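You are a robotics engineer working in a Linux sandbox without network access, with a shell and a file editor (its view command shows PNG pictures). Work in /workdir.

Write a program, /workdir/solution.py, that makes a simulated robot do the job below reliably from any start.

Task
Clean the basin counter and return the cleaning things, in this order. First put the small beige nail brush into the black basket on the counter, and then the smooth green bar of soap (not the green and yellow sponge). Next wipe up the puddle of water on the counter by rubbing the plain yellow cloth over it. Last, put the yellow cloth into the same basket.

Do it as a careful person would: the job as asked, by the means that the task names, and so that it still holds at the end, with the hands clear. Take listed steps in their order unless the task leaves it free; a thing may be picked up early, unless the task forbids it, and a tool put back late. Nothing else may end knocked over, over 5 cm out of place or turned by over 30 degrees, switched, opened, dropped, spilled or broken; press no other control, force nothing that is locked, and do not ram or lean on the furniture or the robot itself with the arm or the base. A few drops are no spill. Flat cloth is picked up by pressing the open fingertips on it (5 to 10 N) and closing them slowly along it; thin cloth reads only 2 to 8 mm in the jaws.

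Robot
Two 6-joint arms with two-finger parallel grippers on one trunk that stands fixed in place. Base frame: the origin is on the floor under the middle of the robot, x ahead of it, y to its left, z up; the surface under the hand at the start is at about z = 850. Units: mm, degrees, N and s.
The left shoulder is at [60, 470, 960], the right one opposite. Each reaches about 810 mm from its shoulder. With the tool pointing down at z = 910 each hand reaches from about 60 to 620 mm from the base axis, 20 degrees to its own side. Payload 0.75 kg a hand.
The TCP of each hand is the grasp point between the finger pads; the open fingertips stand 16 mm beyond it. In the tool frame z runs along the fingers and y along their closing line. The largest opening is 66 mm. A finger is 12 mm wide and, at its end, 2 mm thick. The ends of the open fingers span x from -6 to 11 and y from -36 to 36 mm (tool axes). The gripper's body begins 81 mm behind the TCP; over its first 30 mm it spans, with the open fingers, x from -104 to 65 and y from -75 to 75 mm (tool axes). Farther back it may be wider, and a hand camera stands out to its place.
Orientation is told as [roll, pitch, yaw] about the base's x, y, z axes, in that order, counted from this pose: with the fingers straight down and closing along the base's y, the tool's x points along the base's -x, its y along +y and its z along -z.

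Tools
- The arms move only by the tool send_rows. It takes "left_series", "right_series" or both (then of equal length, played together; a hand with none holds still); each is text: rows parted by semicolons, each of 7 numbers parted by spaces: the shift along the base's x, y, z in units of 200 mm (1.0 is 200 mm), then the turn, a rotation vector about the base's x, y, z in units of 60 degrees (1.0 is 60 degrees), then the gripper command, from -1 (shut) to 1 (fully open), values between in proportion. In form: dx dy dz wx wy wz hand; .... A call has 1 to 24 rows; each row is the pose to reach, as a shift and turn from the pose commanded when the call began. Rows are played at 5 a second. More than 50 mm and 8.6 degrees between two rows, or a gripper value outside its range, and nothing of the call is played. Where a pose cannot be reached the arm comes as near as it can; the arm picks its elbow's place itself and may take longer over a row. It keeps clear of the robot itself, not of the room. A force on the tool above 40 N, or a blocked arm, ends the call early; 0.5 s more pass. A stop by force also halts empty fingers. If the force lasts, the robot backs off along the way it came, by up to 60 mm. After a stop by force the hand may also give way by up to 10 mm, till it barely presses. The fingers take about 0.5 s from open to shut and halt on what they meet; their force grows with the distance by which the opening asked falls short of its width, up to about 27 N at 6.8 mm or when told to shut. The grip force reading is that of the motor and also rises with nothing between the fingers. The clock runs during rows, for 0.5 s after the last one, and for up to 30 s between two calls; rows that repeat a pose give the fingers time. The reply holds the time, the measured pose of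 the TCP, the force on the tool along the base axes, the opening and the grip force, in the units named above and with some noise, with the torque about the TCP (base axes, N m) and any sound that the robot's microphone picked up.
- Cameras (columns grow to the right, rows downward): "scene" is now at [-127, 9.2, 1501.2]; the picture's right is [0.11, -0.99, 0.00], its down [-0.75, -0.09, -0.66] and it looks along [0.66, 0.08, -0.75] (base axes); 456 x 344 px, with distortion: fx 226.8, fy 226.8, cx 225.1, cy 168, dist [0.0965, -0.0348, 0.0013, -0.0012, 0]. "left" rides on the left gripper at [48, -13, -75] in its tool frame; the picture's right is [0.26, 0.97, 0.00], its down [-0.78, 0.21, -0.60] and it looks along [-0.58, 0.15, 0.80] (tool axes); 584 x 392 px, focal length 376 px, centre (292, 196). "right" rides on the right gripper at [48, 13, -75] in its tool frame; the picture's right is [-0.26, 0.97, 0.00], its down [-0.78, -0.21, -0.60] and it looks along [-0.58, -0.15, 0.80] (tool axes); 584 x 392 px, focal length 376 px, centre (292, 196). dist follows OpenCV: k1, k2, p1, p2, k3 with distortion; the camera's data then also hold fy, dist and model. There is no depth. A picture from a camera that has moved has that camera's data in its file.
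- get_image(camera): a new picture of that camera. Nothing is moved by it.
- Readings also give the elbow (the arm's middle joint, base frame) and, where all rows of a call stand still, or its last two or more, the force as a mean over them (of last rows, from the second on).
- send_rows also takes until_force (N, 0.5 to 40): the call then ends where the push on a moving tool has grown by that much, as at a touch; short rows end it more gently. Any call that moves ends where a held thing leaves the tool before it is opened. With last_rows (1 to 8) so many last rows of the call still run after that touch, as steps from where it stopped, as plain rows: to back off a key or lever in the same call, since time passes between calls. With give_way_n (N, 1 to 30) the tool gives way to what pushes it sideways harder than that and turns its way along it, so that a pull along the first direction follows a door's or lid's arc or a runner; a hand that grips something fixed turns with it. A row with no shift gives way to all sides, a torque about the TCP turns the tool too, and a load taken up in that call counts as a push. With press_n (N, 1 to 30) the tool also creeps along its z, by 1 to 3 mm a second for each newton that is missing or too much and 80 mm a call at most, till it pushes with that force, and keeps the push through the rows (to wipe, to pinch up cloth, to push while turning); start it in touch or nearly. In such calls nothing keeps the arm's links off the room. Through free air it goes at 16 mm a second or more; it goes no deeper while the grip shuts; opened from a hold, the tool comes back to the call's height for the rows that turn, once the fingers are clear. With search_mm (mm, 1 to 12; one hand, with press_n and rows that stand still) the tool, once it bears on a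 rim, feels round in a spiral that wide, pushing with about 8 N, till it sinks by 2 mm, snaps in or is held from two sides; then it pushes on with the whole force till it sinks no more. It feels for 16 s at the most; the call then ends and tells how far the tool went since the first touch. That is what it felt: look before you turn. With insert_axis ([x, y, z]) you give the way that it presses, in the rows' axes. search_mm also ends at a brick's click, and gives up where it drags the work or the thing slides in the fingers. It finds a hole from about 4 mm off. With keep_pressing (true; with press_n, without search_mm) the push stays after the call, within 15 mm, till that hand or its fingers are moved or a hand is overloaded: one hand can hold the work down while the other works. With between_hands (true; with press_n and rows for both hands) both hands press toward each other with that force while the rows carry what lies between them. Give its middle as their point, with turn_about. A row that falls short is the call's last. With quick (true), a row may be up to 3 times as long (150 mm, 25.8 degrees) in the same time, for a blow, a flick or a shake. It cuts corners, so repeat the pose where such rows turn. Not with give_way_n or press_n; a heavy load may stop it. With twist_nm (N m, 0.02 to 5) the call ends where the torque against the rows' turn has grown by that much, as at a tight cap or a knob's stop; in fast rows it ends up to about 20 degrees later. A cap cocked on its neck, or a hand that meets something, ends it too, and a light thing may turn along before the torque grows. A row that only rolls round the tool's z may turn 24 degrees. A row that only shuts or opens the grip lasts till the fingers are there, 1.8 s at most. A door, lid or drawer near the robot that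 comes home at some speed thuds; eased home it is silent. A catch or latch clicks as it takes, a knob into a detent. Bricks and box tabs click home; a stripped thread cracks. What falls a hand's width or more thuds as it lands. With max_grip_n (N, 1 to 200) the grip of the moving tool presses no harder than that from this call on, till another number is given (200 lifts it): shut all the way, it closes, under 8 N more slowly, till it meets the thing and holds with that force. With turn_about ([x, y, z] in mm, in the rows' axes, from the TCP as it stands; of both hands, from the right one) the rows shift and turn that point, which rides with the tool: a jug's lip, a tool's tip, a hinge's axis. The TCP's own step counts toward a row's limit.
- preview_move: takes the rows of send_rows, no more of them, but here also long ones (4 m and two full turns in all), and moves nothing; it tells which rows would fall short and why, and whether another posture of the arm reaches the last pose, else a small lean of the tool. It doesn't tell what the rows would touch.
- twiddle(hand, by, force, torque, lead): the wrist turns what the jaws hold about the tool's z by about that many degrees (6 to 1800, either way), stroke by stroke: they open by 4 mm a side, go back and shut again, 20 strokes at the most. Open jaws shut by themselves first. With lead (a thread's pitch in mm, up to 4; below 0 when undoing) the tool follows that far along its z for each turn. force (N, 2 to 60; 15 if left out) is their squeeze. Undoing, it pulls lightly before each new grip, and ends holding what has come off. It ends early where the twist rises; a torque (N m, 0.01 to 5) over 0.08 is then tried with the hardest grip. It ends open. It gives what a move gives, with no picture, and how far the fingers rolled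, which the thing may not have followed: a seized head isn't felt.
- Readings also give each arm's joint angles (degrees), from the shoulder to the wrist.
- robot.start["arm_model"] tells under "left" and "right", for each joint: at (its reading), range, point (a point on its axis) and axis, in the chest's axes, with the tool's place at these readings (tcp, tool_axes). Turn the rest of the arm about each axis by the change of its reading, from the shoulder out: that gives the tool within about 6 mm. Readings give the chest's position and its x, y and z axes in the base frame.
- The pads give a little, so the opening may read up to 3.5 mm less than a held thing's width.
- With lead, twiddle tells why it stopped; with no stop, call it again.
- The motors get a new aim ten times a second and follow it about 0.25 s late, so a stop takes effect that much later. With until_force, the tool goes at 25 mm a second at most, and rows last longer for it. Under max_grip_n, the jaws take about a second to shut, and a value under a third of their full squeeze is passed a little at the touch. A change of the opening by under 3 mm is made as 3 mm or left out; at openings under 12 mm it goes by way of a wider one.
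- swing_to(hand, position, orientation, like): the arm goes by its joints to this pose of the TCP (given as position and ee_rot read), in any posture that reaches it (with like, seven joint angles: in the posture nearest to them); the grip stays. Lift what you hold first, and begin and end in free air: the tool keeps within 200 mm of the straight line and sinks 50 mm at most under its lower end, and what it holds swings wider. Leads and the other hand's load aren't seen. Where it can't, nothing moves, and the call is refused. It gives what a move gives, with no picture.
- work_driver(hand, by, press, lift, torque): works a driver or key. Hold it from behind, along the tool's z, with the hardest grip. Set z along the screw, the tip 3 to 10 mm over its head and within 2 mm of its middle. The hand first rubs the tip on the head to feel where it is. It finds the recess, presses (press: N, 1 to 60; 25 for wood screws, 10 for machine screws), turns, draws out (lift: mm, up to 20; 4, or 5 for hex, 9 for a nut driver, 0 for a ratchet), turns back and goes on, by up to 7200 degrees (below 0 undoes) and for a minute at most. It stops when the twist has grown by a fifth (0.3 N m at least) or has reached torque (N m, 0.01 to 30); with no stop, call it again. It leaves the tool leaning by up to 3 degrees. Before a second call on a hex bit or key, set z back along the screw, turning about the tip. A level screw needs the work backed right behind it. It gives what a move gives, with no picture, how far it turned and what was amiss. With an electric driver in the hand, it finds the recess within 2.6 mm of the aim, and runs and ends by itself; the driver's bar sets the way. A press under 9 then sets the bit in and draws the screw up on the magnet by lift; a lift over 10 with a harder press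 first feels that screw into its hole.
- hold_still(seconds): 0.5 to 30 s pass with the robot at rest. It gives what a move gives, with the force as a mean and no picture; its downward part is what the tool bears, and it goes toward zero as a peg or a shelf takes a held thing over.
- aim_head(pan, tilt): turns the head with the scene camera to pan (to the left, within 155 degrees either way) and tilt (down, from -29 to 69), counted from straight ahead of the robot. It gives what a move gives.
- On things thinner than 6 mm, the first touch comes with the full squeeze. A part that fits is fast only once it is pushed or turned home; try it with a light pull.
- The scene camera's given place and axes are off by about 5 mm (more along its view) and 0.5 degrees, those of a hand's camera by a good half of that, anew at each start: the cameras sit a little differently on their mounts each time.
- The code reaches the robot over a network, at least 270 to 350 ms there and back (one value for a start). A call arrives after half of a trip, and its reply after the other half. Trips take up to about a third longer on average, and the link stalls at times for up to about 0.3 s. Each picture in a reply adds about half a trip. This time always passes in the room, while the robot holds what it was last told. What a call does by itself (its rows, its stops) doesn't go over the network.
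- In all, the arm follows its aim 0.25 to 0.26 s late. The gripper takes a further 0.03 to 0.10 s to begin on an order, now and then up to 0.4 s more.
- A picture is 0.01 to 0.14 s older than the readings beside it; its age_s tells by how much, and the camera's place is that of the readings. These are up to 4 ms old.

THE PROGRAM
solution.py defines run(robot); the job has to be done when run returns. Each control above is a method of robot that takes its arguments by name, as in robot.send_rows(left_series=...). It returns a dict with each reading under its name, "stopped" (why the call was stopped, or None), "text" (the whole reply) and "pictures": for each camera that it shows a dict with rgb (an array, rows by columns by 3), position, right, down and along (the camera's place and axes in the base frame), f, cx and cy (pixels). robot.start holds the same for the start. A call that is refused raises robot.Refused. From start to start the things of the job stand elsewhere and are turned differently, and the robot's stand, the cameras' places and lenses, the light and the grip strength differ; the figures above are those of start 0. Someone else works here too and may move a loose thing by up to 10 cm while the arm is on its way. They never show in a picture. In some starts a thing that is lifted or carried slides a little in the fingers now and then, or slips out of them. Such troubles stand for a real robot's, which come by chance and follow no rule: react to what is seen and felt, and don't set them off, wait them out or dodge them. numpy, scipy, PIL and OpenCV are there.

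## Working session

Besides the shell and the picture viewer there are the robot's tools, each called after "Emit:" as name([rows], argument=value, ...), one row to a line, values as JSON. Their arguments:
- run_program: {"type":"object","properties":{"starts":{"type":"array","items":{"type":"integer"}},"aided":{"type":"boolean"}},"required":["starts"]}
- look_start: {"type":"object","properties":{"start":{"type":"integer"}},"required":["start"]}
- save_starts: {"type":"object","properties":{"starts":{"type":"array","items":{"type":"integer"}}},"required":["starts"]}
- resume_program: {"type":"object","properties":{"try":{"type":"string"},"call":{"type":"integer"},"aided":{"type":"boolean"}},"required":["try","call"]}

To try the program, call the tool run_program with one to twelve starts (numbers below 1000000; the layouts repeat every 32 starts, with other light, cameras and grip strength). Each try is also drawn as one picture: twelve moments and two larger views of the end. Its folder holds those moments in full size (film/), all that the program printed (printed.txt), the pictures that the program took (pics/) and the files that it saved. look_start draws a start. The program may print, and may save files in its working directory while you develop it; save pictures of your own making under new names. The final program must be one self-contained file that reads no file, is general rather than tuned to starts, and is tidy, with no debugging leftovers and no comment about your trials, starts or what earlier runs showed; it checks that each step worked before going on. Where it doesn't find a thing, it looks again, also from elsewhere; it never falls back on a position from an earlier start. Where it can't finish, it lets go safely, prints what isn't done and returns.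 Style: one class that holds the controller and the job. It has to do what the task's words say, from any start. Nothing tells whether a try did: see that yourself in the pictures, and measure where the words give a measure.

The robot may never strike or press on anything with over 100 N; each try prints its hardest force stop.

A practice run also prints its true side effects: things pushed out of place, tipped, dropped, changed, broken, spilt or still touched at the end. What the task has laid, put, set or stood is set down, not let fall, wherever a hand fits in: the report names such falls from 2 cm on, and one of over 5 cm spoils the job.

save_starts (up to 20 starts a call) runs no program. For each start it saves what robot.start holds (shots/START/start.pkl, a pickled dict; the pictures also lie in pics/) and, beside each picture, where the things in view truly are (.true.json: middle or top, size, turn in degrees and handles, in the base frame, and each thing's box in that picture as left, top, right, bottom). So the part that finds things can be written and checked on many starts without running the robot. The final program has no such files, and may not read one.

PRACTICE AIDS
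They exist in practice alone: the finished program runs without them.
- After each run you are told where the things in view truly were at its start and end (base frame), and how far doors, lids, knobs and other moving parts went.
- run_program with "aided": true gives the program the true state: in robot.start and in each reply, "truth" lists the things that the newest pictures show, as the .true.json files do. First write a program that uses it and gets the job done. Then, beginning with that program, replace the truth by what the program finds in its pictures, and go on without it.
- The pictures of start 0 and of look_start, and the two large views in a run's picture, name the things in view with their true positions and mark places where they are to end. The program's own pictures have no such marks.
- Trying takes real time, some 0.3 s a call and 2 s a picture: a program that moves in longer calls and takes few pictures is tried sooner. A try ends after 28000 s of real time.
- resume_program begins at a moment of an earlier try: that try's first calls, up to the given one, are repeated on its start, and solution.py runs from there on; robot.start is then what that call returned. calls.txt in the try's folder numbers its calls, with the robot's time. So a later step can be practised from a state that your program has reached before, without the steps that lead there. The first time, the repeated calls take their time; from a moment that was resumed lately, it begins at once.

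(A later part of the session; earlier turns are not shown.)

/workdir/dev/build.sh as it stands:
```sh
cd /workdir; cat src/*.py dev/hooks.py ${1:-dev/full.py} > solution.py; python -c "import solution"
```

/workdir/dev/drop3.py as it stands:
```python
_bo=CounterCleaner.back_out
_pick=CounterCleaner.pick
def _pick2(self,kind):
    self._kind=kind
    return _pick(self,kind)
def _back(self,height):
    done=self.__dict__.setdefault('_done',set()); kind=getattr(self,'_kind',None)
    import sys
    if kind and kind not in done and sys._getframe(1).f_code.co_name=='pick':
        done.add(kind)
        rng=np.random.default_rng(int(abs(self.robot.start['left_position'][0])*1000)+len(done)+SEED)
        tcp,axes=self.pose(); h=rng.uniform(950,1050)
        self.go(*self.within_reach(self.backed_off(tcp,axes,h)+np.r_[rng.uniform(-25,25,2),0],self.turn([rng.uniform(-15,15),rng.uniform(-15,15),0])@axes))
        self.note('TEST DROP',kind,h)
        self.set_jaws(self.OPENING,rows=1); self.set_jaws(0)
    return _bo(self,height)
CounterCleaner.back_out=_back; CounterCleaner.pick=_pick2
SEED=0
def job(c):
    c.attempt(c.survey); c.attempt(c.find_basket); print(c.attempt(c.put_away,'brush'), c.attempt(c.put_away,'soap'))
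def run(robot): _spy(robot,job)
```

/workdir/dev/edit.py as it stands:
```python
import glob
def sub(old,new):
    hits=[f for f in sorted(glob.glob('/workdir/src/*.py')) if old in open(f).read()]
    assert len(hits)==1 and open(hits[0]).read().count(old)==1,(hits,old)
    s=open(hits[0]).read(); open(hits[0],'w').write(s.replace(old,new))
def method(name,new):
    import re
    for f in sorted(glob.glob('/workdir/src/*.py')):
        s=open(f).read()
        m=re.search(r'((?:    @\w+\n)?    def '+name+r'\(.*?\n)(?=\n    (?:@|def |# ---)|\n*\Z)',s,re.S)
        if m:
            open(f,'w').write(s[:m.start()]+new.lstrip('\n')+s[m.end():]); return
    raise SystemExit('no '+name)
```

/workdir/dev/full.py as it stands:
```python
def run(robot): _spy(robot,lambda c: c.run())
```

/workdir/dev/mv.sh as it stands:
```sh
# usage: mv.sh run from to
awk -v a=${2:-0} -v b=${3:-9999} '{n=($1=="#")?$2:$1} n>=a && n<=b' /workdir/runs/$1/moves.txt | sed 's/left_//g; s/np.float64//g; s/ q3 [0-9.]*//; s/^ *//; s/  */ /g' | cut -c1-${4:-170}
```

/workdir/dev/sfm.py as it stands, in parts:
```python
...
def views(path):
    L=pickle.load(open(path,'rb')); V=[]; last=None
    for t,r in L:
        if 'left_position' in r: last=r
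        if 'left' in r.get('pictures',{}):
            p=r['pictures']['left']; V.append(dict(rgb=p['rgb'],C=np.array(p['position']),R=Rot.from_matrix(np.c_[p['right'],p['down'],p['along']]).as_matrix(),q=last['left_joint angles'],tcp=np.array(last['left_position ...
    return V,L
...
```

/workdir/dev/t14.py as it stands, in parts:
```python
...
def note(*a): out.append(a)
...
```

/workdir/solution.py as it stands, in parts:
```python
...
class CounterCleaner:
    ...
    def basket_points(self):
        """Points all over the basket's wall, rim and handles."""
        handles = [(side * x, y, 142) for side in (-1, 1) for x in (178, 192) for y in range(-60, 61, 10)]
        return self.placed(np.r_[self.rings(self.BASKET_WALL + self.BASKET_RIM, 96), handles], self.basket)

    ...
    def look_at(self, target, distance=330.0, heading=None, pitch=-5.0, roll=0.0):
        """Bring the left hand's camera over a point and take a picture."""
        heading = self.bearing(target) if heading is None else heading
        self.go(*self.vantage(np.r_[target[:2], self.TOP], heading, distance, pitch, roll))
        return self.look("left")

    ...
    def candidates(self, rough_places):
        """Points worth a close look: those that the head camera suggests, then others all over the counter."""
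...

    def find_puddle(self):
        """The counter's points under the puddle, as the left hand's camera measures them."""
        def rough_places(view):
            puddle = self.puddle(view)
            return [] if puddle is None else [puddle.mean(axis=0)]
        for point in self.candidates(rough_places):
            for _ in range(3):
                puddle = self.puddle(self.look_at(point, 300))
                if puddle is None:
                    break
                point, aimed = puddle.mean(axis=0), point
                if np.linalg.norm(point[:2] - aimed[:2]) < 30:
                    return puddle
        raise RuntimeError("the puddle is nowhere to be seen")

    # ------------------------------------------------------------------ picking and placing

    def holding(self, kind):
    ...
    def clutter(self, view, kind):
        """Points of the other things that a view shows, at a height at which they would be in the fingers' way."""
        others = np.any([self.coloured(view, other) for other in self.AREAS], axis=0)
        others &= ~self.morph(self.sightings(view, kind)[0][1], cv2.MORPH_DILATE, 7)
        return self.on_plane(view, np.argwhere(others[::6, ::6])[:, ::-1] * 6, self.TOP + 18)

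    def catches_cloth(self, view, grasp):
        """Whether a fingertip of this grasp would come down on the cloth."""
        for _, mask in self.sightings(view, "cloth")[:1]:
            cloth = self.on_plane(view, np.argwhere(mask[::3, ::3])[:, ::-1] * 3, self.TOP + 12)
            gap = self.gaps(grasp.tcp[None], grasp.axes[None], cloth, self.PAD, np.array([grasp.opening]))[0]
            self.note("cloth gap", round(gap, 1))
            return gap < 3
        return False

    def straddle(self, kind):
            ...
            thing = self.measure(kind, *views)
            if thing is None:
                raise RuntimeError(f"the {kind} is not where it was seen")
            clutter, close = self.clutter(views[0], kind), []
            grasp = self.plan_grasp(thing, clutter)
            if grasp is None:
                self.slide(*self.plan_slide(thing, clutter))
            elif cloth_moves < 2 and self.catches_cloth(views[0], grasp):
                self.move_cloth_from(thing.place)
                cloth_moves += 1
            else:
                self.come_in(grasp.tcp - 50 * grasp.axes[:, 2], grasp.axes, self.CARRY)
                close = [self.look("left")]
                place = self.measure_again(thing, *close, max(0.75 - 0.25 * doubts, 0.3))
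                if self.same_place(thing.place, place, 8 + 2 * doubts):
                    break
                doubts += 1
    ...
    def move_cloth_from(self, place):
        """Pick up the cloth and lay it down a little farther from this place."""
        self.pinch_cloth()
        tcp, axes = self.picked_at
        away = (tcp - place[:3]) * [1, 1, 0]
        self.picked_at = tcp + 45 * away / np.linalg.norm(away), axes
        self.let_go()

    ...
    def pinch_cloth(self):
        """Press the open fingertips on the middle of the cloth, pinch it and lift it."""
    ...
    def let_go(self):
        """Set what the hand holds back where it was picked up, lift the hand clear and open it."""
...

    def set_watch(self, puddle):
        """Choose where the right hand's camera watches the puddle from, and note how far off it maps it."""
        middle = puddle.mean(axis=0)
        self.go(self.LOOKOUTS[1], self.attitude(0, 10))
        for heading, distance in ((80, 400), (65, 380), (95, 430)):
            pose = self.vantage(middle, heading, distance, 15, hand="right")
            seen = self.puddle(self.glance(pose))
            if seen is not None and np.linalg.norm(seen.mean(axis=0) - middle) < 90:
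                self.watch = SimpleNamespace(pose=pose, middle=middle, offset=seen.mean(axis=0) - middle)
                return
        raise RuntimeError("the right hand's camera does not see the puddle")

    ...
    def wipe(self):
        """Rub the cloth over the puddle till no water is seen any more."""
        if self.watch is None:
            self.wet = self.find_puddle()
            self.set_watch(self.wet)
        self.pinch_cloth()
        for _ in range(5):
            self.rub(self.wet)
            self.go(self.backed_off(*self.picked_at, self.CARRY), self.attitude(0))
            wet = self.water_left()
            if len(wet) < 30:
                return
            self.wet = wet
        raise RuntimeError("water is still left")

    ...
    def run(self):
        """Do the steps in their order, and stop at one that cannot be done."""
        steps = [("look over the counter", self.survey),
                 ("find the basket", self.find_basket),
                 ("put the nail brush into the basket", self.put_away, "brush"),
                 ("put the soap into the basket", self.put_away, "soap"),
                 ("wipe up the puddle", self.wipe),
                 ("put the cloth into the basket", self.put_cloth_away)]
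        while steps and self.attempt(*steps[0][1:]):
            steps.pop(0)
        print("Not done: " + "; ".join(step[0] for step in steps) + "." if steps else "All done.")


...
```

Emit:
run_program(starts=[50,56,58,59,60,61], aided=true)

```text
start 50: the program ran to its end; ended at 569 s after 316 calls; force stops 0; side effects: nail brush on the floor; nail brush was dropped, not set down; picture: runs/026_start50/film.png
truly, at the start (base frame, mm): nail brush middle [321.0, 393.0, 867.0], turned -35.0 degrees; cleaning basket top [412.0, 656.0, 854.0], turned -87.0 degrees; bar of soap middle [606.0, 234.0, 865.0], turned -60.0 degrees; yellow duster middle [417.0, 268.0, 865.0], its own corners [[361.0, 261.0, 851.0], [428.0, 270.0, 851.0], [545.0, 247.0, 852.0], [392.0, 368.0, 852.0]], 42% lying open; cleaning basket middle [412.0, 656.0, 923.0], turned -87.0 degrees; sponge middle [580.0, 370.0, 866.0]
truly, at the end (base frame, mm): cleaning basket top [412.0, 656.0, 854.0], turned -87.0 degrees; bar of soap middle [394.0, 603.0, 869.0], turned 3.0 degrees; yellow duster middle [417.0, 268.0, 865.0], its own corners [[361.0, 261.0, 851.0], [428.0, 270.0, 851.0], [545.0, 247.0, 852.0], [392.0, 368.0, 852.0]], 42% lying open; cleaning basket middle [412.0, 656.0, 923.0], turned -87.0 degrees; checked cloth middle [419.0, 790.0, 871.0], its own corners [[519.0, 725.0, 867.0], [312.0, 729.0, 855.0], [329.0, 767.0, 859.0], [526.0, 750.0, 905.0]], 44% lying open
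truly, parts that move: top left drawer slides from 0 (shut) to 420 (open) mm: 0 at the start, 0 to 0 on the way, 0 at the end; fan switch turns from 8 (shut) to -8 (open) degrees: 8 at the start, 8 to 8 on the way, 8 at the end; mirror light switch turns from 8 (shut) to -8 (open) degrees: -8 at the start, -8 to -8 on the way, -8 at the end; room light switch turns from 8 (shut) to -8 (open) degrees: -8 at the start, -8 to -8 on the way, -8 at the end
Mishap: the brush slipped out.
Mishap: the brush is nowhere to be seen.
Mishap: the brush is not where it was seen.
Mishap: the brush is nowhere to be seen.
Mishap: the brush is nowhere to be seen.
Mishap: the brush is not where it was seen.
Mishap: the brush is nowhere to be seen.
Mishap: the soap slipped out.
False True

start 56: the program ran to its end; ended at 367 s after 179 calls; force stops 0; side effects: dirty cloth was laid on the spill, not wiped over it; picture: runs/026_start56/film.png
truly, at the start (base frame, mm): nail brush middle [476.0, 348.0, 867.0], turned 151.0 degrees; cleaning basket top [439.0, 546.0, 854.0], turned -177.0 degrees; bar of soap middle [614.0, 203.0, 865.0], turned 56.0 degrees; yellow duster middle [466.0, 220.0, 865.0], its own corners [[407.0, 212.0, 851.0], [479.0, 220.0, 851.0], [580.0, 201.0, 877.0], [439.0, 322.0, 851.0]], 43% lying open; cleaning basket middle [439.0, 546.0, 923.0], turned -177.0 degrees
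truly, at the end (base frame, mm): nail brush middle [373.0, 526.0, 871.0], turned -171.0 degrees; cleaning basket top [439.0, 546.0, 854.0], turned -177.0 degrees; bar of soap middle [454.0, 571.0, 869.0], turned 91.0 degrees; yellow duster middle [469.0, 193.0, 864.0], its own corners [[435.0, 211.0, 852.0], [500.0, 164.0, 851.0], [554.0, 160.0, 851.0], [428.0, 223.0, 852.0]], 29% lying open; cleaning basket middle [439.0, 546.0, 923.0], turned -177.0 degrees; checked cloth middle [574.0, 539.0, 871.0], its own corners [[509.0, 439.0, 868.0], [512.0, 646.0, 855.0], [550.0, 630.0, 859.0], [534.0, 432.0, 904.0]], 43% lying open
truly, parts that move: top left drawer slides from 0 (shut) to 420 (open) mm: 0 at the start, 0 to 0 on the way, 0 at the end; glass spray trigger turns from 0 (shut) to 20 (open) degrees: -0 at the start, -0 to -0 on the way, -0 at the end
Mishap: the brush slipped out.
Mishap: the soap slipped out.
True True

start 58: the program ran to its end; ended at 323 s after 157 calls; force stops 0; side effects: none; picture: runs/026_start58/film.png
truly, at the start (base frame, mm): nail brush middle [460.0, 431.0, 867.0], turned 145.0 degrees; cleaning basket top [403.0, 665.0, 854.0], turned -179.0 degrees; bar of soap middle [632.0, 234.0, 865.0], turned -120.0 degrees; yellow duster middle [417.0, 268.0, 865.0], its own corners [[361.0, 261.0, 851.0], [428.0, 270.0, 851.0], [545.0, 247.0, 852.0], [392.0, 368.0, 852.0]], 42% lying open; cleaning basket middle [403.0, 665.0, 923.0], turned -179.0 degrees; sponge middle [580.0, 370.0, 866.0]
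truly, at the end (base frame, mm): nail brush middle [347.0, 697.0, 871.0], turned 91.0 degrees; cleaning basket top [401.0, 665.0, 854.0], turned -179.0 degrees; bar of soap middle [415.0, 665.0, 869.0], turned -89.0 degrees; yellow duster middle [417.0, 268.0, 865.0], its own corners [[361.0, 261.0, 851.0], [428.0, 270.0, 851.0], [545.0, 247.0, 852.0], [392.0, 368.0, 852.0]], 42% lying open; cleaning basket middle [401.0, 665.0, 923.0], turned -179.0 degrees; checked cloth middle [535.0, 653.0, 871.0], its own corners [[466.0, 555.0, 868.0], [479.0, 763.0, 855.0], [513.0, 745.0, 859.0], [491.0, 548.0, 904.0]], 44% lying open
truly, parts that move: top left drawer slides from 0 (shut) to 420 (open) mm: 0 at the start, 0 to 0 on the way, 0 at the end; fan switch turns from 8 (shut) to -8 (open) degrees: 8 at the start, 8 to 8 on the way, 8 at the end; basin tap turns from 0 (shut) to 90 (open) degrees: 0 at the start, 0 to 0 on the way, 0 at the end; mirror light switch turns from 8 (shut) to -8 (open) degrees: -8 at the start, -8 to -8 on the way, -8 at the end; room light switch turns from 8 (shut) to -8 (open) degrees: -8 at the start, -8 to -8 on the way, -8 at the end
Mishap: the brush slipped out.
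Mishap: the soap slipped out.
True True

start 59: the program ran to its end; ended at 365 s after 178 calls; force stops 0; side effects: none; picture: runs/026_start59/film.png
truly, at the start (base frame, mm): nail brush middle [315.0, 417.0, 867.0], turned -166.0 degrees; bar of soap middle [611.0, 248.0, 865.0], turned 117.0 degrees; yellow duster middle [367.0, 268.0, 865.0], its own corners [[311.0, 261.0, 851.0], [378.0, 270.0, 851.0], [495.0, 247.0, 852.0], [342.0, 368.0, 852.0]], 42% lying open; cleaning basket middle [436.0, 662.0, 923.0], turned -156.0 degrees; sponge middle [530.0, 370.0, 866.0]
truly, at the end (base frame, mm): nail brush middle [372.0, 620.0, 872.0], turned -158.0 degrees; cleaning basket top [436.0, 662.0, 854.0], turned -156.0 degrees; bar of soap middle [432.0, 684.0, 869.0], turned 114.0 degrees; yellow duster middle [367.0, 268.0, 865.0], its own corners [[311.0, 261.0, 851.0], [378.0, 270.0, 851.0], [495.0, 247.0, 852.0], [342.0, 368.0, 852.0]], 42% lying open; cleaning basket middle [436.0, 662.0, 923.0], turned -156.0 degrees; sponge middle [525.0, 381.0, 866.0]; checked cloth middle [564.0, 704.0, 871.0], its own corners [[538.0, 587.0, 866.0], [468.0, 782.0, 855.0], [509.0, 777.0, 858.0], [565.0, 590.0, 903.0]], 44% lying open
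truly, parts that move: top left drawer slides from 0 (shut) to 420 (open) mm: 0 at the start, 0 to 0 on the way, 0 at the end; fan switch turns from 8 (shut) to -8 (open) degrees: 8 at the start, 8 to 8 on the way, 8 at the end; mirror light switch turns from 8 (shut) to -8 (open) degrees: -8 at the start, -8 to -8 on the way, -8 at the end; room light switch turns from 8 (shut) to -8 (open) degrees: -8 at the start, -8 to -8 on the way, -8 at the end; basin tap turns from 0 (shut) to 90 (open) degrees: 0 at the start, 0 to 0 on the way, 0 at the end; washer water valve turns from 0 (shut) to 90 (open) degrees: -0 at the start, -0 to -0 on the way, -0 at the end
Mishap: the brush slipped out.
Mishap: the soap slipped out.
Mishap: a move was stopped (stopped in row 13 (left hand): the held thing left the tool; the commanded pose is now the measured one).
True True

start 60: the program ran to its end; ended at 303 s after 148 calls; force stops 0; side effects: none; picture: runs/026_start60/film.png
truly, at the start (base frame, mm): nail brush middle [417.0, 392.0, 867.0], turned 82.0 degrees; cleaning basket top [426.0, 639.0, 854.0], turned 179.0 degrees; bar of soap middle [596.0, 277.0, 865.0], turned 171.0 degrees; yellow duster middle [416.0, 268.0, 866.0], its own corners [[361.0, 261.0, 851.0], [428.0, 270.0, 851.0], [545.0, 247.0, 852.0], [389.0, 350.0, 880.0]], 41% lying open; cleaning basket middle [426.0, 639.0, 923.0], turned 179.0 degrees; sponge middle [580.0, 370.0, 866.0]; checked cloth middle [560.0, 622.0, 871.0], its own corners [[487.0, 527.0, 867.0], [507.0, 734.0, 855.0], [542.0, 715.0, 859.0], [512.0, 519.0, 904.0]], 43% lying open
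truly, at the end (base frame, mm): nail brush middle [375.0, 617.0, 871.0], turned 90.0 degrees; cleaning basket top [426.0, 639.0, 854.0], turned 179.0 degrees; bar of soap middle [446.0, 690.0, 869.0], turned -92.0 degrees; yellow duster middle [415.0, 269.0, 865.0], its own corners [[361.0, 260.0, 851.0], [428.0, 270.0, 851.0], [545.0, 248.0, 852.0], [383.0, 372.0, 851.0]], 44% lying open; cleaning basket middle [426.0, 639.0, 923.0], turned 179.0 degrees; checked cloth middle [560.0, 622.0, 871.0], its own corners [[487.0, 527.0, 867.0], [507.0, 734.0, 855.0], [542.0, 715.0, 859.0], [512.0, 519.0, 904.0]], 43% lying open
truly, parts that move: top left drawer slides from 0 (shut) to 420 (open) mm: 0 at the start, 0 to 0 on the way, 0 at the end; fan switch turns from 8 (shut) to -8 (open) degrees: 8 at the start, 8 to 8 on the way, 8 at the end; mirror light switch turns from 8 (shut) to -8 (open) degrees: -8 at the start, -8 to -8 on the way, -8 at the end; room light switch turns from 8 (shut) to -8 (open) degrees: -8 at the start, -8 to -8 on the way, -8 at the end
Mishap: the brush slipped out.
Mishap: the soap slipped out.
True True

start 61: the program ran to its end; ended at 376 s after 185 calls; force stops 0; side effects: dirty cloth was laid on the spill, not wiped over it; picture: runs/026_start61/film.png
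truly, at the start (base frame, mm): nail brush middle [421.0, 413.0, 867.0], turned 169.0 degrees; bar of soap middle [628.0, 232.0, 865.0], turned 11.0 degrees; yellow duster middle [417.0, 268.0, 865.0], its own corners [[361.0, 261.0, 851.0], [428.0, 270.0, 851.0], [545.0, 247.0, 852.0], [392.0, 368.0, 852.0]], 42% lying open; cleaning basket middle [442.0, 618.0, 923.0], turned 0.0 degrees; sponge middle [580.0, 370.0, 866.0]
truly, at the end (base frame, mm): nail brush middle [492.0, 627.0, 872.0], turned -91.0 degrees; cleaning basket top [442.0, 618.0, 854.0], turned 0.0 degrees; bar of soap middle [419.0, 615.0, 869.0], turned 89.0 degrees; yellow duster middle [420.0, 214.0, 863.0], its own corners [[357.0, 194.0, 851.0], [435.0, 225.0, 858.0], [519.0, 172.0, 851.0], [422.0, 274.0, 852.0]], 28% lying open; cleaning basket middle [442.0, 618.0, 923.0], turned 0.0 degrees; checked cloth middle [308.0, 632.0, 870.0], its own corners [[379.0, 728.0, 866.0], [364.0, 521.0, 855.0], [328.0, 540.0, 858.0], [354.0, 737.0, 904.0]], 44% lying open; sponge middle [580.0, 370.0, 866.0]
truly, parts that move: top left drawer slides from 0 (shut) to 420 (open) mm: 0 at the start, 0 to 0 on the way, 0 at the end; fan switch turns from 8 (shut) to -8 (open) degrees: 8 at the start, 8 to 8 on the way, 8 at the end; mirror light switch turns from 8 (shut) to -8 (open) degrees: -8 at the start, -8 to -8 on the way, -8 at the end; basin tap turns from 0 (shut) to 90 (open) degrees: 0 at the start, 0 to 0 on the way, 0 at the end; room light switch turns from 8 (shut) to -8 (open) degrees: -8 at the start, -8 to -8 on the way, -8 at the end
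Mishap: the brush slipped out.
Mishap: the soap slipped out.
True True
```

```bash
cd /workdir && for s in 56 61 59; do echo == $s; grep -E "#.*(cloth gap|TEST|chosen|MISHAP|measure )" runs/026_start$s/moves.txt | sed 's/np.float64//g' | cut -c1-160; done
```

```text
== 56
   # 28 measure brush ([470.2, 337.7, 850.0, -30.2], 0) 1.0 261 0
   # 28 chosen ([469.5, 338.8, 873.1], [12.0, 15.0, -37.0], 'room', [20.0], 'open', 58, 'reach', 579, 'cost', 26)
   # 28 cloth gap 2.0
   # 31 chosen ([467.0, 226.3, 870.0], [0.0, 0.0, -45.0], 'room', [104.0], 'open', 66, 'reach', 513, 'cost', -31)
   # 57 measure brush ([470.2, 337.7, 850.0, -30.1], 0) 1.0 265 0
   # 57 chosen ([475.8, 335.0, 872.9], [12.0, 10.0, -30.0], 'room', [17.0], 'open', 56, 'reach', 568, 'cost', 13)
   # 68 measure brush ([381.4, 363.5, 850.0, -29.7], 0) 0.99 257 0
   # 68 chosen ([392.5, 357.6, 874.6], [16.0, 25.0, -37.0], 'room', [15.0], 'open', 59, 'reach', 563, 'cost', 36)
   # 68 cloth gap 95.8
   # 73 measure again [381.7 363.4 850.  -29.5] 1.0 453
   # 81 TEST DROP brush 1043.4942579869528
   # 83 chosen ([385.4, 522.8, 883.3], [-0.0, 20.0, 2.0], 'room', [26.0], 'open', 59, 'reach', 536, 'cost', -8)
   # 84 MISHAP RuntimeError('the brush slipped out')
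   # 92 measure brush ([427.3, 356.2, 850.0, -21.0], 180) 0.79 240 0
   # 92 chosen ([431.1, 347.2, 876.8], [20.0, 20.0, -28.0], 'room', [17.0], 'open', 60, 'reach', 582, 'cost', 31)
   # 92 cloth gap 75.0
   # 97 measure again [427.7 356.3 850.  -20.8] 1.0 435
   # 105 chosen ([375.5, 520.8, 881.6], [0.0, 20.0, 2.0], 'room', [26.0], 'open', 60, 'reach', 528, 'cost', -8)
   # 125 measure soap ([605.3, 190.6, 850.0, 54.9], 0) 1.0 260 0
   # 125 chosen ([602.3, 189.2, 873.4], [-8.0, -20.0, 48.0], 'room', [155.0], 'open', 66, 'reach', 580, 'cost', 19)
   # 125 cloth gap 39.3
   # 131 measure again [604.4 189.5 850.   54.5] 1.0 437
   # 137 TEST DROP soap 963.3389761574341
   # 140 chosen ([454.3, 560.7, 877.4], [0.0, -20.0, 92.0], 'room', [21.0], 'open', 66, 'reach', 488, 'cost', 6)
   # 142 MISHAP RuntimeError('the soap slipped out')
   # 150 measure soap ([607.8, 165.4, 850.0, 49.5], 0) 1.0 257 0
   # 150 chosen ([603.9, 163.7, 873.5], [-8.0, -25.0, 42.0], 'room', [183.0], 'open', 66, 'reach', 584, 'cost', 22)
   # 150 cloth gap 38.6
   # 156 measure again [606.4 163.6 850.   49.2] 1.0 412
   # 163 chosen ([454.2, 560.9, 881.0], [0.0, -20.0, 92.0], 'room', [20.0], 'open', 66, 'reach', 487, 'cost', 7)
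== 61
   # 28 measure brush ([425.4, 415.6, 850.0, -10.5], 0) 1.0 269 0
   # 28 chosen ([424.8, 415.5, 874.7], [16.0, 10.0, -10.0], 'room', [20.0], 'open', 57, 'reach', 524, 'cost', 13)
   # 28 cloth gap 18.5
   # 33 measure again [425.2 415.7 850.   -9.9] 1.0 479
   # 42 TEST DROP brush 1001.3182095764537
   # 45 chosen ([492.0, 582.3, 878.9], [-0.0, 10.0, 90.0], 'room', [23.0], 'open', 57, 'reach', 548, 'cost', -11)
   # 46 MISHAP RuntimeError('the brush slipped out')
   # 54 measure brush ([424.0, 296.8, 850.0, 16.2], 0) 0.53 207 0
   # 54 chosen ([424.0, 296.8, 872.8], [0.0, 0.0, 16.0], 'room', [110.0], 'open', 53, 'reach', 439, 'cost', 18)
   # 54 cloth gap 0.0
   # 57 chosen ([426.8, 248.9, 870.0], [0.0, 0.0, -60.0], 'room', [173.0], 'open', 66, 'reach', 471, 'cost', -9)
   # 84 measure brush ([409.7, 318.8, 888.1, -17.5], 90) 0.69 261 0
   # 84 chosen ([409.7, 318.8, 904.1], [0.0, 0.0, -17.0], 'room', [87.0], 'open', 50, 'reach', 437, 'cost', 0)
   # 84 cloth gap 30.2
   # 90 measure again [394.5 326.3 888.1 -15.8] 0.98 375
   # 94 measure brush ([401.5, 325.2, 877.9, -17.6], 90) 0.73 248 1
   # 94 chosen ([401.5, 325.2, 893.9], [0.0, 0.0, -18.0], 'room', [81.0], 'open', 50, 'reach', 423, 'cost', 0)
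   # 94 cloth gap 24.7
   # 100 measure again [398.2 327.5 877.9 -17.3] 1.0 434
   # 109 chosen ([493.7, 607.5, 870.0], [0.0, 0.0, 90.0], 'room', [22.0], 'open', 50, 'reach', 539, 'cost', -13)
   # 128 measure soap ([633.5, 236.2, 850.0, 10.0], 0) 1.0 248 0
   # 128 chosen ([632.1, 235.9, 868.8], [0.0, -20.0, 10.0], 'room', [187.0], 'open', 66, 'reach', 570, 'cost', 4)
   # 134 measure again [632.9 236.6 850.   10.6] 1.0 412
   # 141 TEST DROP soap 1013.7549921550308
   # 145 chosen ([422.5, 643.4, 872.8], [0.0, -20.0, 90.0], 'room', [21.0], 'open', 66, 'reach', 458, 'cost', 0)
   # 147 MISHAP RuntimeError('the soap slipped out')
   # 155 measure soap ([607.6, 245.9, 850.0, 12.2], 0) 1.0 251 0
   # 155 chosen ([607.1, 245.8, 867.7], [0.0, -10.0, 12.0], 'room', [173.0], 'open', 66, 'reach', 580, 'cost', 2)
   # 160 measure again [607.2 245.9 850.   12.5] 1.0 432
   # 168 chosen ([424.0, 619.4, 871.7], [0.0, -10.0, 90.0], 'room', [25.0], 'open', 66, 'reach', 471, 'cost', -1)
== 59
   # 28 measure brush ([326.6, 407.8, 850.0, 13.0], 0) 1.0 273 0
   # 28 chosen ([327.5, 408.0, 872.9], [0.0, -10.0, 13.0], 'room', [23.0], 'open', 53, 'reach', 360, 'cost', 1)
   # 28 cloth gap 21.4
   # 33 measure again [326.9 407.3 850.   13.2] 1.0 462
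   # 41 TEST DROP brush 1041.4981338457978
   # 43 chosen ([406.2, 631.1, 876.9], [0.0, -10.0, 112.0], 'room', [23.0], 'open', 53, 'reach', 479, 'cost', -8)
   # 45 MISHAP RuntimeError('the brush slipped out')
   # 55 measure brush ([258.5, 480.7, 850.0, -45.7], 180) 0.79 266 0
   # 55 chosen ([265.4, 469.1, 872.9], [12.0, 20.0, -46.0], 'room', [22.0], 'open', 56, 'reach', 394, 'cost', 12)
   # 61 measure again [259.1 476.3 850.  -41.1] 0.55 428
   # 64 measure brush ([260.8, 478.8, 850.0, -45.9], 180) 0.55 264 1
   # 64 chosen ([262.8, 472.2, 872.9], [12.0, 20.0, -46.0], 'room', [20.0], 'open', 56, 'reach', 391, 'cost', 12)
   # 70 measure again [260.1 476.  850.  -41.2] 0.55 454
   # 77 chosen ([401.2, 616.2, 885.9], [0.0, 10.0, 22.0], 'room', [28.0], 'open', 56, 'reach', 521, 'cost', -7)
   # 95 measure soap ([620.4, 230.7, 850.0, -64.6], 0) 1.0 265 0
   # 95 chosen ([619.8, 231.9, 868.8], [0.0, -20.0, -65.0], 'room', [189.0], 'open', 66, 'reach', 568, 'cost', 4)
   # 102 measure again [619.1 231.  850.  -65.3] 1.0 433
   # 108 TEST DROP soap 965.7785786197481
   # 111 chosen ([452.6, 675.8, 872.8], [0.0, -20.0, 112.0], 'room', [21.0], 'open', 66, 'reach', 529, 'cost', 7)
   # 115 MISHAP RuntimeError('the soap slipped out')
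   # 125 measure soap ([617.0, 249.6, 850.0, -64.4], 0) 1.0 256 0
   # 125 chosen ([616.6, 250.4, 868.3], [0.0, -15.0, -64.0], 'room', [190.0], 'open', 66, 'reach', 575, 'cost', 3)
   # 131 measure again [615.9 249.7 850.  -64.5] 1.0 427
   # 138 MISHAP RuntimeError('a move was stopped (stopped in row 13 (left hand): the held thing left the tool; the commanded pose is now the measured one)')
   # 148 measure soap ([588.1, 300.4, 850.0, -67.8], 0) 0.96 249 0
   # 148 chosen ([588.1, 300.6, 866.9], [0.0, -5.0, -68.0], 'room', [163.0], 'open', 66, 'reach', 567, 'cost', 1)
   # 154 measure again [588.1 300.6 850.  -67.9] 1.0 469
   # 162 chosen ([452.5, 675.4, 874.0], [0.0, 0.0, -68.0], 'room', [22.0], 'open', 66, 'reach', 530, 'cost', 8)
```

View /workdir/runs/026_start61/film.png

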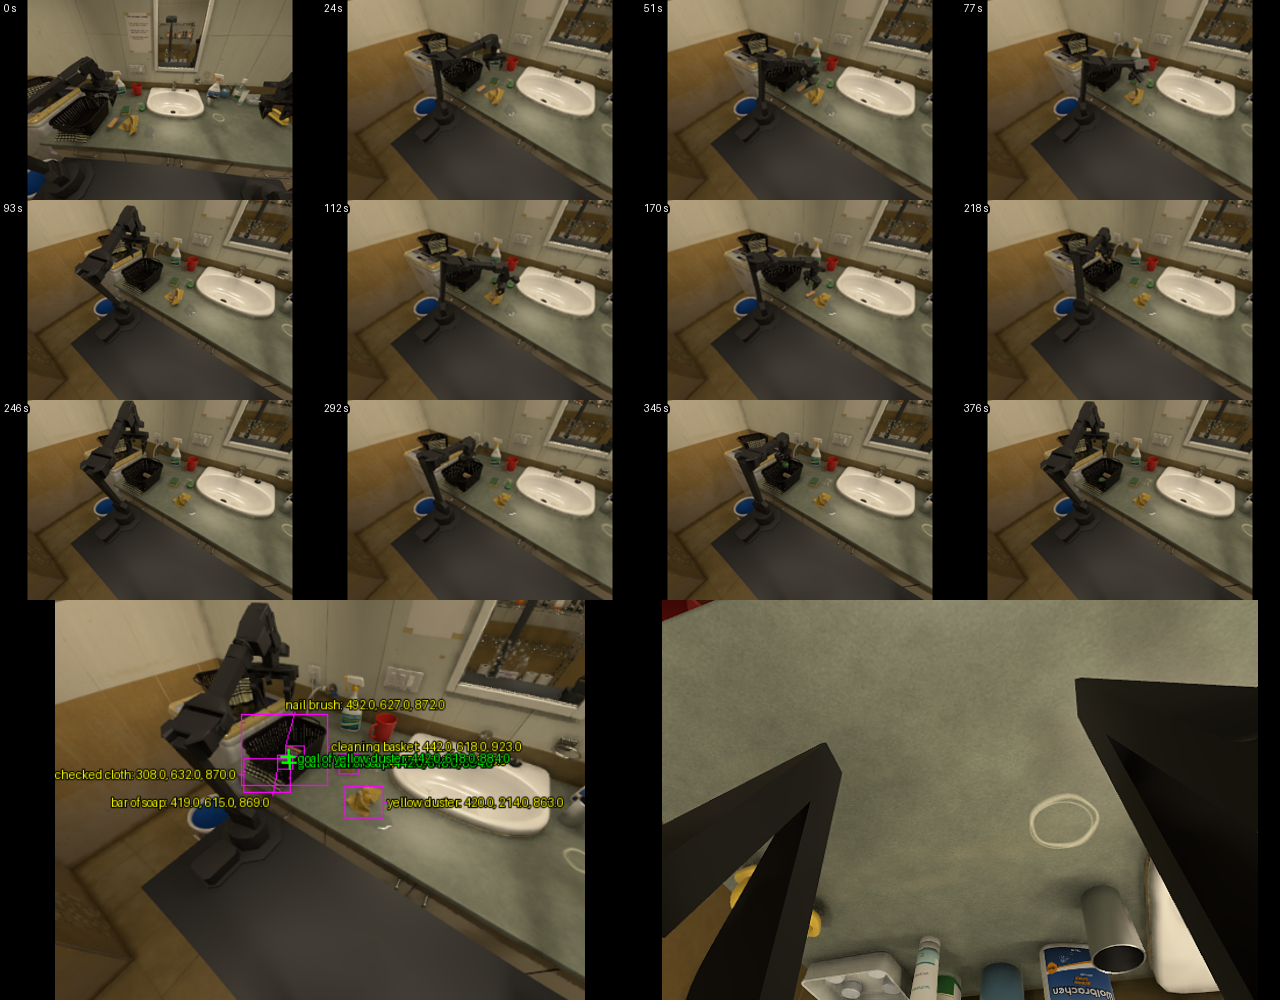

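```bash
cd /workdir && cat > dev/e27.py <<'EOF'
import sys; sys.path.insert(0,'dev')
from edit import *
method('move_cloth_from','''
    def shift_cloth(self, others):
        """Pick up the cloth and lay it down nearby, well away from these points, the puddle and the basket."""
        self.pinch_cloth()
        tcp, axes = self.picked_at
        shifts = np.array(list(product(range(-60, 61, 15), range(-60, 61, 15), [0])))
        room = KDTree(np.r_[others, self.wet, self.basket_points()][:, :2]).query((tcp + shifts)[:, :2])[0]
        self.picked_at = tcp + shifts[np.argmax(room - 0.1 * np.linalg.norm(shifts, axis=1))], axes
        self.note("shift cloth", tcp.round(), self.picked_at[0].round(), room.max().round())
        self.let_go()
''')
sub('self.move_cloth_from(thing.place)','self.shift_cloth(self.clutter(views[0], "cloth"))')
sub('return gap < 3','return gap < 1.5')
method('find_puddle','''
    def find_puddle(self):
        """Find the puddle, measure it with the left hand's camera, and choose where to watch it from."""
        def rough_places(view):
            puddle = self.puddle(view)
            return [] if puddle is None else [puddle.mean(axis=0)]
        for point in self.candidates(rough_places):
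            for _ in range(3):
                self.wet = self.puddle(self.look_at(point, 300))
                if self.wet is None:
                    break
                point, aimed = self.wet.mean(axis=0), point
                if np.linalg.norm(point[:2] - aimed[:2]) < 30:
                    self.set_watch(point)
                    return
        raise RuntimeError("the puddle is nowhere to be seen")
''')
sub('''    def set_watch(self, puddle):
        """Choose where the right hand's camera watches the puddle from, and note how far off it maps it."""
        middle = puddle.mean(axis=0)
''','''    def set_watch(self, middle):
        """Choose where the right hand's camera watches the puddle from, and note how far off it maps its middle."""
''')
sub('''        if self.watch is None:
            self.wet = self.find_puddle()
            self.set_watch(self.wet)
''','')
sub('''                 ("find the basket", self.find_basket),
''','''                 ("find the puddle", self.find_puddle),
                 ("find the basket", self.find_basket),
''')
EOF
python dev/e27.py
sed -i 's/c.attempt(c.survey); c.attempt(c.find_basket); print.*/c.run()/' dev/drop3.py
sh dev/build.sh dev/drop3.py; tail -5 solution.py
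```

```text
CounterCleaner.back_out=_back; CounterCleaner.pick=_pick2
SEED=0
def job(c):
    c.run()
def run(robot): _spy(robot,job)
```

Emit:
run_program(starts=[56,61,55,62], aided=true)

```text
start 56: the program ran to its end; ended at 452 s after 210 calls; force stops 0; side effects: none; picture: runs/027_start56/film.png
truly, at the start (base frame, mm): nail brush middle [476.0, 348.0, 867.0], turned 151.0 degrees; cleaning basket top [439.0, 546.0, 854.0], turned -177.0 degrees; bar of soap middle [614.0, 203.0, 865.0], turned 56.0 degrees; yellow duster middle [466.0, 220.0, 865.0], its own corners [[407.0, 212.0, 851.0], [479.0, 220.0, 851.0], [580.0, 201.0, 877.0], [439.0, 322.0, 851.0]], 43% lying open; cleaning basket middle [439.0, 546.0, 923.0], turned -177.0 degrees
truly, at the end (base frame, mm): nail brush middle [373.0, 527.0, 871.0], turned 179.0 degrees; bar of soap middle [457.0, 555.0, 869.0], turned 95.0 degrees; yellow duster middle [433.0, 526.0, 882.0], its own corners [[358.0, 508.0, 866.0], [437.0, 532.0, 892.0], [492.0, 549.0, 866.0], [386.0, 561.0, 855.0]], 28% lying open; cleaning basket middle [439.0, 546.0, 923.0], turned -177.0 degrees; checked cloth middle [574.0, 539.0, 871.0], its own corners [[509.0, 439.0, 868.0], [512.0, 646.0, 855.0], [550.0, 630.0, 859.0], [534.0, 432.0, 904.0]], 43% lying open
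truly, parts that move: top left drawer slides from 0 (shut) to 420 (open) mm: 0 at the start, 0 to 0 on the way, 0 at the end; glass spray trigger turns from 0 (shut) to 20 (open) degrees: -0 at the start, -0 to -0 on the way, -0 at the end; left cupboard door turns from 0 (shut) to 100 (open) degrees: 0 at the start, 0 to 0 on the way, 0 at the end
Mishap: the brush slipped out.
Mishap: the soap slipped out.
All done.

start 61: the program ran to its end; ended at 760 s after 347 calls; force stops 0; side effects: none; picture: runs/027_start61/film.png
truly, at the start (base frame, mm): nail brush middle [421.0, 413.0, 867.0], turned 169.0 degrees; bar of soap middle [628.0, 232.0, 865.0], turned 11.0 degrees; yellow duster middle [417.0, 268.0, 865.0], its own corners [[361.0, 261.0, 851.0], [428.0, 270.0, 851.0], [545.0, 247.0, 852.0], [392.0, 368.0, 852.0]], 42% lying open; cleaning basket middle [442.0, 618.0, 923.0], turned 0.0 degrees; sponge middle [580.0, 370.0, 866.0]
truly, at the end (base frame, mm): nail brush middle [476.0, 590.0, 871.0], turned 84.0 degrees; cleaning basket top [445.0, 620.0, 854.0], turned 0.0 degrees; bar of soap middle [398.0, 643.0, 869.0], turned 89.0 degrees; yellow duster middle [429.0, 604.0, 890.0], its own corners [[396.0, 583.0, 855.0], [409.0, 647.0, 889.0], [461.0, 597.0, 889.0], [442.0, 664.0, 859.0]], 21% lying open; cleaning basket middle [445.0, 620.0, 923.0], turned 0.0 degrees; checked cloth middle [311.0, 633.0, 870.0], its own corners [[382.0, 730.0, 866.0], [368.0, 523.0, 855.0], [331.0, 542.0, 858.0], [357.0, 738.0, 904.0]], 44% lying open; sponge middle [580.0, 370.0, 866.0]
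truly, parts that move: top left drawer slides from 0 (shut) to 420 (open) mm: 0 at the start, 0 to 0 on the way, 0 at the end; fan switch turns from 8 (shut) to -8 (open) degrees: 8 at the start, 8 to 8 on the way, 8 at the end; mirror light switch turns from 8 (shut) to -8 (open) degrees: -8 at the start, -8 to -8 on the way, -8 at the end; basin tap turns from 0 (shut) to 90 (open) degrees: 0 at the start, 0 to 0 on the way, 0 at the end; room light switch turns from 8 (shut) to -8 (open) degrees: -8 at the start, -8 to -8 on the way, -8 at the end; left cupboard door turns from 0 (shut) to 100 (open) degrees: 0 at the start, 0 to 0 on the way, 0 at the end
Mishap: the brush slipped out.
Mishap: the fingers met something beside the brush.
Mishap: the fingers met something beside the brush.
Mishap: the fingers met something beside the brush.
Mishap: the soap slipped out.
Mishap: the soap is not seen in the basket.
All done.

start 55: the program ran to its end; ended at 523 s after 239 calls; force stops 0; side effects: none; picture: runs/027_start55/film.png
truly, at the start (base frame, mm): nail brush middle [428.0, 347.0, 867.0], turned -8.0 degrees; cleaning basket top [402.0, 659.0, 854.0], turned -178.0 degrees; bar of soap middle [576.0, 203.0, 865.0], turned 105.0 degrees; yellow duster middle [417.0, 218.0, 865.0], its own corners [[361.0, 211.0, 851.0], [428.0, 220.0, 851.0], [545.0, 197.0, 852.0], [392.0, 318.0, 852.0]], 42% lying open; cleaning basket middle [402.0, 659.0, 923.0], turned -178.0 degrees
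truly, at the end (base frame, mm): nail brush middle [352.0, 651.0, 871.0], turned 93.0 degrees; bar of soap middle [423.0, 658.0, 869.0], turned -89.0 degrees; yellow duster middle [401.0, 661.0, 895.0], its own corners [[356.0, 627.0, 889.0], [403.0, 651.0, 885.0], [422.0, 657.0, 885.0], [378.0, 692.0, 855.0]], 20% lying open; cleaning basket middle [405.0, 659.0, 923.0], turned -178.0 degrees; checked cloth middle [540.0, 650.0, 870.0], its own corners [[473.0, 551.0, 867.0], [481.0, 758.0, 855.0], [518.0, 741.0, 859.0], [498.0, 544.0, 903.0]], 44% lying open
truly, parts that move: top left drawer slides from 0 (shut) to 420 (open) mm: 0 at the start, 0 to 0 on the way, 0 at the end; fan switch turns from 8 (shut) to -8 (open) degrees: 8 at the start, 8 to 8 on the way, 8 at the end; mirror light switch turns from 8 (shut) to -8 (open) degrees: -8 at the start, -8 to -8 on the way, -8 at the end; room light switch turns from 8 (shut) to -8 (open) degrees: -8 at the start, -8 to -8 on the way, -8 at the end; left cupboard door turns from 0 (shut) to 100 (open) degrees: 0 at the start, 0 to 0 on the way, 0 at the end
Mishap: the brush slipped out.
Mishap: the soap slipped out.
All done.

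start 62: the program ran to its end; ended at 470 s after 221 calls; force stops 0; side effects: none; picture: runs/027_start62/film.png
truly, at the start (base frame, mm): nail brush middle [306.0, 390.0, 867.0], turned 134.0 degrees; bar of soap middle [679.0, 267.0, 865.0], turned -13.0 degrees; yellow duster middle [417.0, 268.0, 865.0], its own corners [[361.0, 261.0, 851.0], [428.0, 270.0, 851.0], [545.0, 247.0, 852.0], [392.0, 368.0, 852.0]], 42% lying open; cleaning basket middle [493.0, 641.0, 923.0], turned 162.0 degrees; sponge middle [580.0, 370.0, 866.0]
truly, at the end (base frame, mm): nail brush middle [437.0, 645.0, 871.0], turned 72.0 degrees; cleaning basket top [490.0, 641.0, 854.0], turned 161.0 degrees; yellow duster middle [476.0, 630.0, 892.0], its own corners [[412.0, 632.0, 884.0], [485.0, 638.0, 881.0], [535.0, 635.0, 879.0], [465.0, 685.0, 890.0]], 27% lying open; cleaning basket middle [490.0, 641.0, 923.0], turned 161.0 degrees; checked cloth middle [613.0, 585.0, 871.0], its own corners [[515.0, 516.0, 867.0], [595.0, 707.0, 855.0], [624.0, 678.0, 858.0], [536.0, 500.0, 904.0]], 44% lying open; sponge middle [580.0, 370.0, 866.0]
truly, parts that move: top left drawer slides from 0 (shut) to 420 (open) mm: 0 at the start, 0 to 0 on the way, 0 at the end; glass spray trigger turns from 0 (shut) to 20 (open) degrees: -0 at the start, -0 to -0 on the way, -0 at the end; fan switch turns from 8 (shut) to -8 (open) degrees: 8 at the start, 8 to 8 on the way, 8 at the end; mirror light switch turns from 8 (shut) to -8 (open) degrees: -8 at the start, -8 to -8 on the way, -8 at the end; room light switch turns from 8 (shut) to -8 (open) degrees: -8 at the start, -8 to -8 on the way, -8 at the end; basin tap turns from 0 (shut) to 90 (open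) degrees: 0 at the start, 0 to 0 on the way, 0 at the end; washer water valve turns from 0 (shut) to 90 (open) degrees: -0 at the start, -0 to -0 on the way, -0 at the end; left cupboard door turns from 0 (shut) to 100 (open) degrees: 0 at the start, 0 to 0 on the way, 0 at the end
Mishap: the brush slipped out.
Mishap: the soap slipped out.
All done.
```

```bash
cd /workdir && grep -E "#.*(cloth gap|TEST|chosen|MISHAP|measure |shift cloth|within rim|basket change)" runs/027_start61/moves.txt | sed 's/np.float64//g; s/^ *//' | cut -c1-140; for s in 56 55 62; do echo == $s; grep -E "#.*(shift cloth|cloth gap|water)" runs/027_start$s/moves.txt | tr -s ' ' | tr '\n' ';'; done
```

```text
# 35 measure brush ([426.1, 415.5, 850.0, -10.5], 0) 1.0 273 0
# 35 chosen ([426.1, 415.5, 873.9], [16.0, 0.0, -10.0], 'room', [19.0], 'open', 56, 'reach', 474, 'cost', 13)
# 35 cloth gap 18.1
# 41 measure again [425.4 416.1 850.   -9.6] 1.0 457
# 49 TEST DROP brush 1001.3182095764537
# 52 chosen ([492.3, 594.4, 878.1], [0.0, 0.0, 89.0], 'room', [23.0], 'open', 56, 'reach', 535, 'cost', -12)
# 54 MISHAP RuntimeError('the brush slipped out')
# 62 measure brush ([490.0, 462.7, 850.0, 83.4], 0) 0.55 248 0
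# 62 chosen ([489.2, 458.6, 873.7], [0.0, 35.0, -90.0], 'room', [18.0], 'open', 55, 'reach', 559, 'cost', 24)
# 62 cloth gap 88.7
# 68 measure again [488.4 464.1 850.   83.5] 0.53 453
# 71 measure brush ([506.2, 461.6, 850.0, -96.9], 90) 0.65 261 1
# 71 chosen ([505.5, 456.1, 866.5], [0.0, 35.0, -97.0], 'room', [22.0], 'open', 50, 'reach', 550, 'cost', 20)
# 71 cloth gap 95.3
# 77 measure again [507.  462.  850.  -97.3] 0.61 438
# 80 MISHAP RuntimeError('the fingers met something beside the brush')
# 91 measure brush ([490.2, 463.2, 850.0, 83.6], 0) 0.54 247 0
# 91 chosen ([488.0, 445.5, 874.0], [4.0, -40.0, 84.0], 'room', [18.0], 'open', 55, 'reach', 577, 'cost', 37)
# 91 cloth gap 73.7
# 96 measure again [489.8 468.6 850.   83.6] 0.56 345
# 100 measure brush ([506.5, 461.0, 850.0, -98.3], 90) 0.69 260 1
# 100 chosen ([503.4, 439.6, 869.3], [-0.0, -40.0, 82.0], 'room', [18.0], 'open', 50, 'reach', 562, 'cost', 35)
# 100 cloth gap 76.6
# 105 measure again [506.5 460.3 850.  -98.1] 0.83 352
# 110 MISHAP RuntimeError('the fingers met something beside the brush')
# 120 measure brush ([487.7, 465.8, 850.0, 85.3], 0) 0.41 310 0
# 120 chosen ([487.0, 462.0, 874.0], [0.0, 40.0, -88.0], 'room', [22.0], 'open', 55, 'reach', 576, 'cost', 51)
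# 120 cloth gap 89.9
# 125 measure again [486.1 465.5 850.   85.5] 0.5 466
# 128 measure brush ([503.9, 464.5, 850.0, -94.4], 90) 0.64 256 1
# 128 chosen ([503.5, 458.9, 866.5], [0.0, 35.0, -94.0], 'room', [21.0], 'open', 50, 'reach', 556, 'cost', 45)
# 128 cloth gap 97.1
# 133 measure again [506.  464.5 850.  -95. ] 0.57 440
# 137 MISHAP RuntimeError('the fingers met something beside the brush')
# 146 measure brush ([490.4, 467.8, 850.0, 85.2], 0) 0.4 304 0
# 146 chosen ([486.8, 440.4, 876.3], [20.0, 20.0, -88.0], 'room', [14.0], 'open', 57, 'reach', 430, 'cost', 64)
# 146 cloth gap 73.0
# 153 measure again [489.8 469.1 850.   86.4] 0.58 318
# 157 measure brush ([490.5, 469.0, 850.0, -95.0], 0) 0.47 306 1
# 157 chosen ([485.5, 441.1, 877.8], [24.0, 25.0, -88.0], 'room', [19.0], 'open', 59, 'reach', 415, 'cost', 65)
# 157 cloth gap 74.9
# 163 measure again [489.9 468.6 850.  -94. ] 0.59 302
# 172 chosen ([491.3, 607.2, 909.7], [0.0, 0.0, 89.0], 'room', [22.0], 'open', 59, 'reach', 538, 'cost', 0)
# 178 basket change 0 2807
# 194 within rim 1.0
# 197 measure soap ([633.3, 236.5, 850.0, 10.3], 0) 1.0 248 0
# 197 chosen ([631.9, 236.2, 868.8], [0.0, -20.0, 10.0], 'room', [189.0], 'open', 66, 'reach', 570, 'cost', 4)
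# 203 measure again [632.1 236.5 850.   10.9] 1.0 408
# 209 TEST DROP soap 1013.7549921550308
# 213 chosen ([412.1, 644.7, 872.8], [0.0, -20.0, 90.0], 'room', [21.0], 'open', 66, 'reach', 451, 'cost', 6)
# 215 MISHAP RuntimeError('the soap slipped out')
# 223 measure soap ([608.1, 246.9, 850.0, 14.4], 0) 1.0 251 0
# 223 chosen ([607.3, 246.7, 868.3], [-0.0, -15.0, 14.0], 'room', [173.0], 'open', 66, 'reach', 563, 'cost', 2)
# 223 cloth gap 44.4
# 229 measure again [607.2 246.9 850.   14.9] 1.0 416
# 237 chosen ([414.1, 644.7, 875.3], [0.0, -20.0, 90.0], 'room', [21.0], 'open', 66, 'reach', 452, 'cost', 9)
# 240 basket change 0 2799
# 253 MISHAP RuntimeError('the soap is not seen in the basket')
# 260 measure soap ([413.1, 644.8, 854.0, -90.6], 0) 0.99 252 0
# 260 chosen ([413.0, 643.5, 872.8], [0.0, -20.0, 89.0], 'room', [21.0], 'open', 66, 'reach', 450, 'cost', 5)
# 266 measure again [413.8 645.3 854.  -92.2] 1.0 420
# 273 chosen ([403.1, 644.5, 872.8], [0.0, -20.0, 90.0], 'room', [21.0], 'open', 66, 'reach', 443, 'cost', 24)
# 275 basket change 0 2793
# 289 within rim 1.0
# 292 chosen ([432.1, 287.4, 870.0], [0.0, 0.0, 0.0], 'room', [127.0], 'open', 66, 'reach', 458, 'cost', -32)
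# 329 chosen ([445.4, 621.2, 909.0], [0.0, 0.0, -0.0], 'room', [40.0], 'open', 66, 'reach', 576, 'cost', 0)
# 333 basket change 0 2775
# 347 within rim 1.0
== 56
 # 35 cloth gap 3.0; # 60 cloth gap 24.6; # 93 cloth gap 6.2; # 120 cloth gap 7.9; # 191 water 0 1.0;== 55
 # 35 cloth gap 4.6; # 62 cloth gap 0.0; # 82 shift cloth [418. 230. 885.] [358. 200. 885.] 92.0; # 92 cloth gap 5.4; # 223 water 0 1.0;== 62
 # 35 cloth gap 64.8; # 62 cloth gap 28.3; # 71 cloth gap 16.1; # 133 cloth gap 30.1; # 205 water 0 1.0;
```

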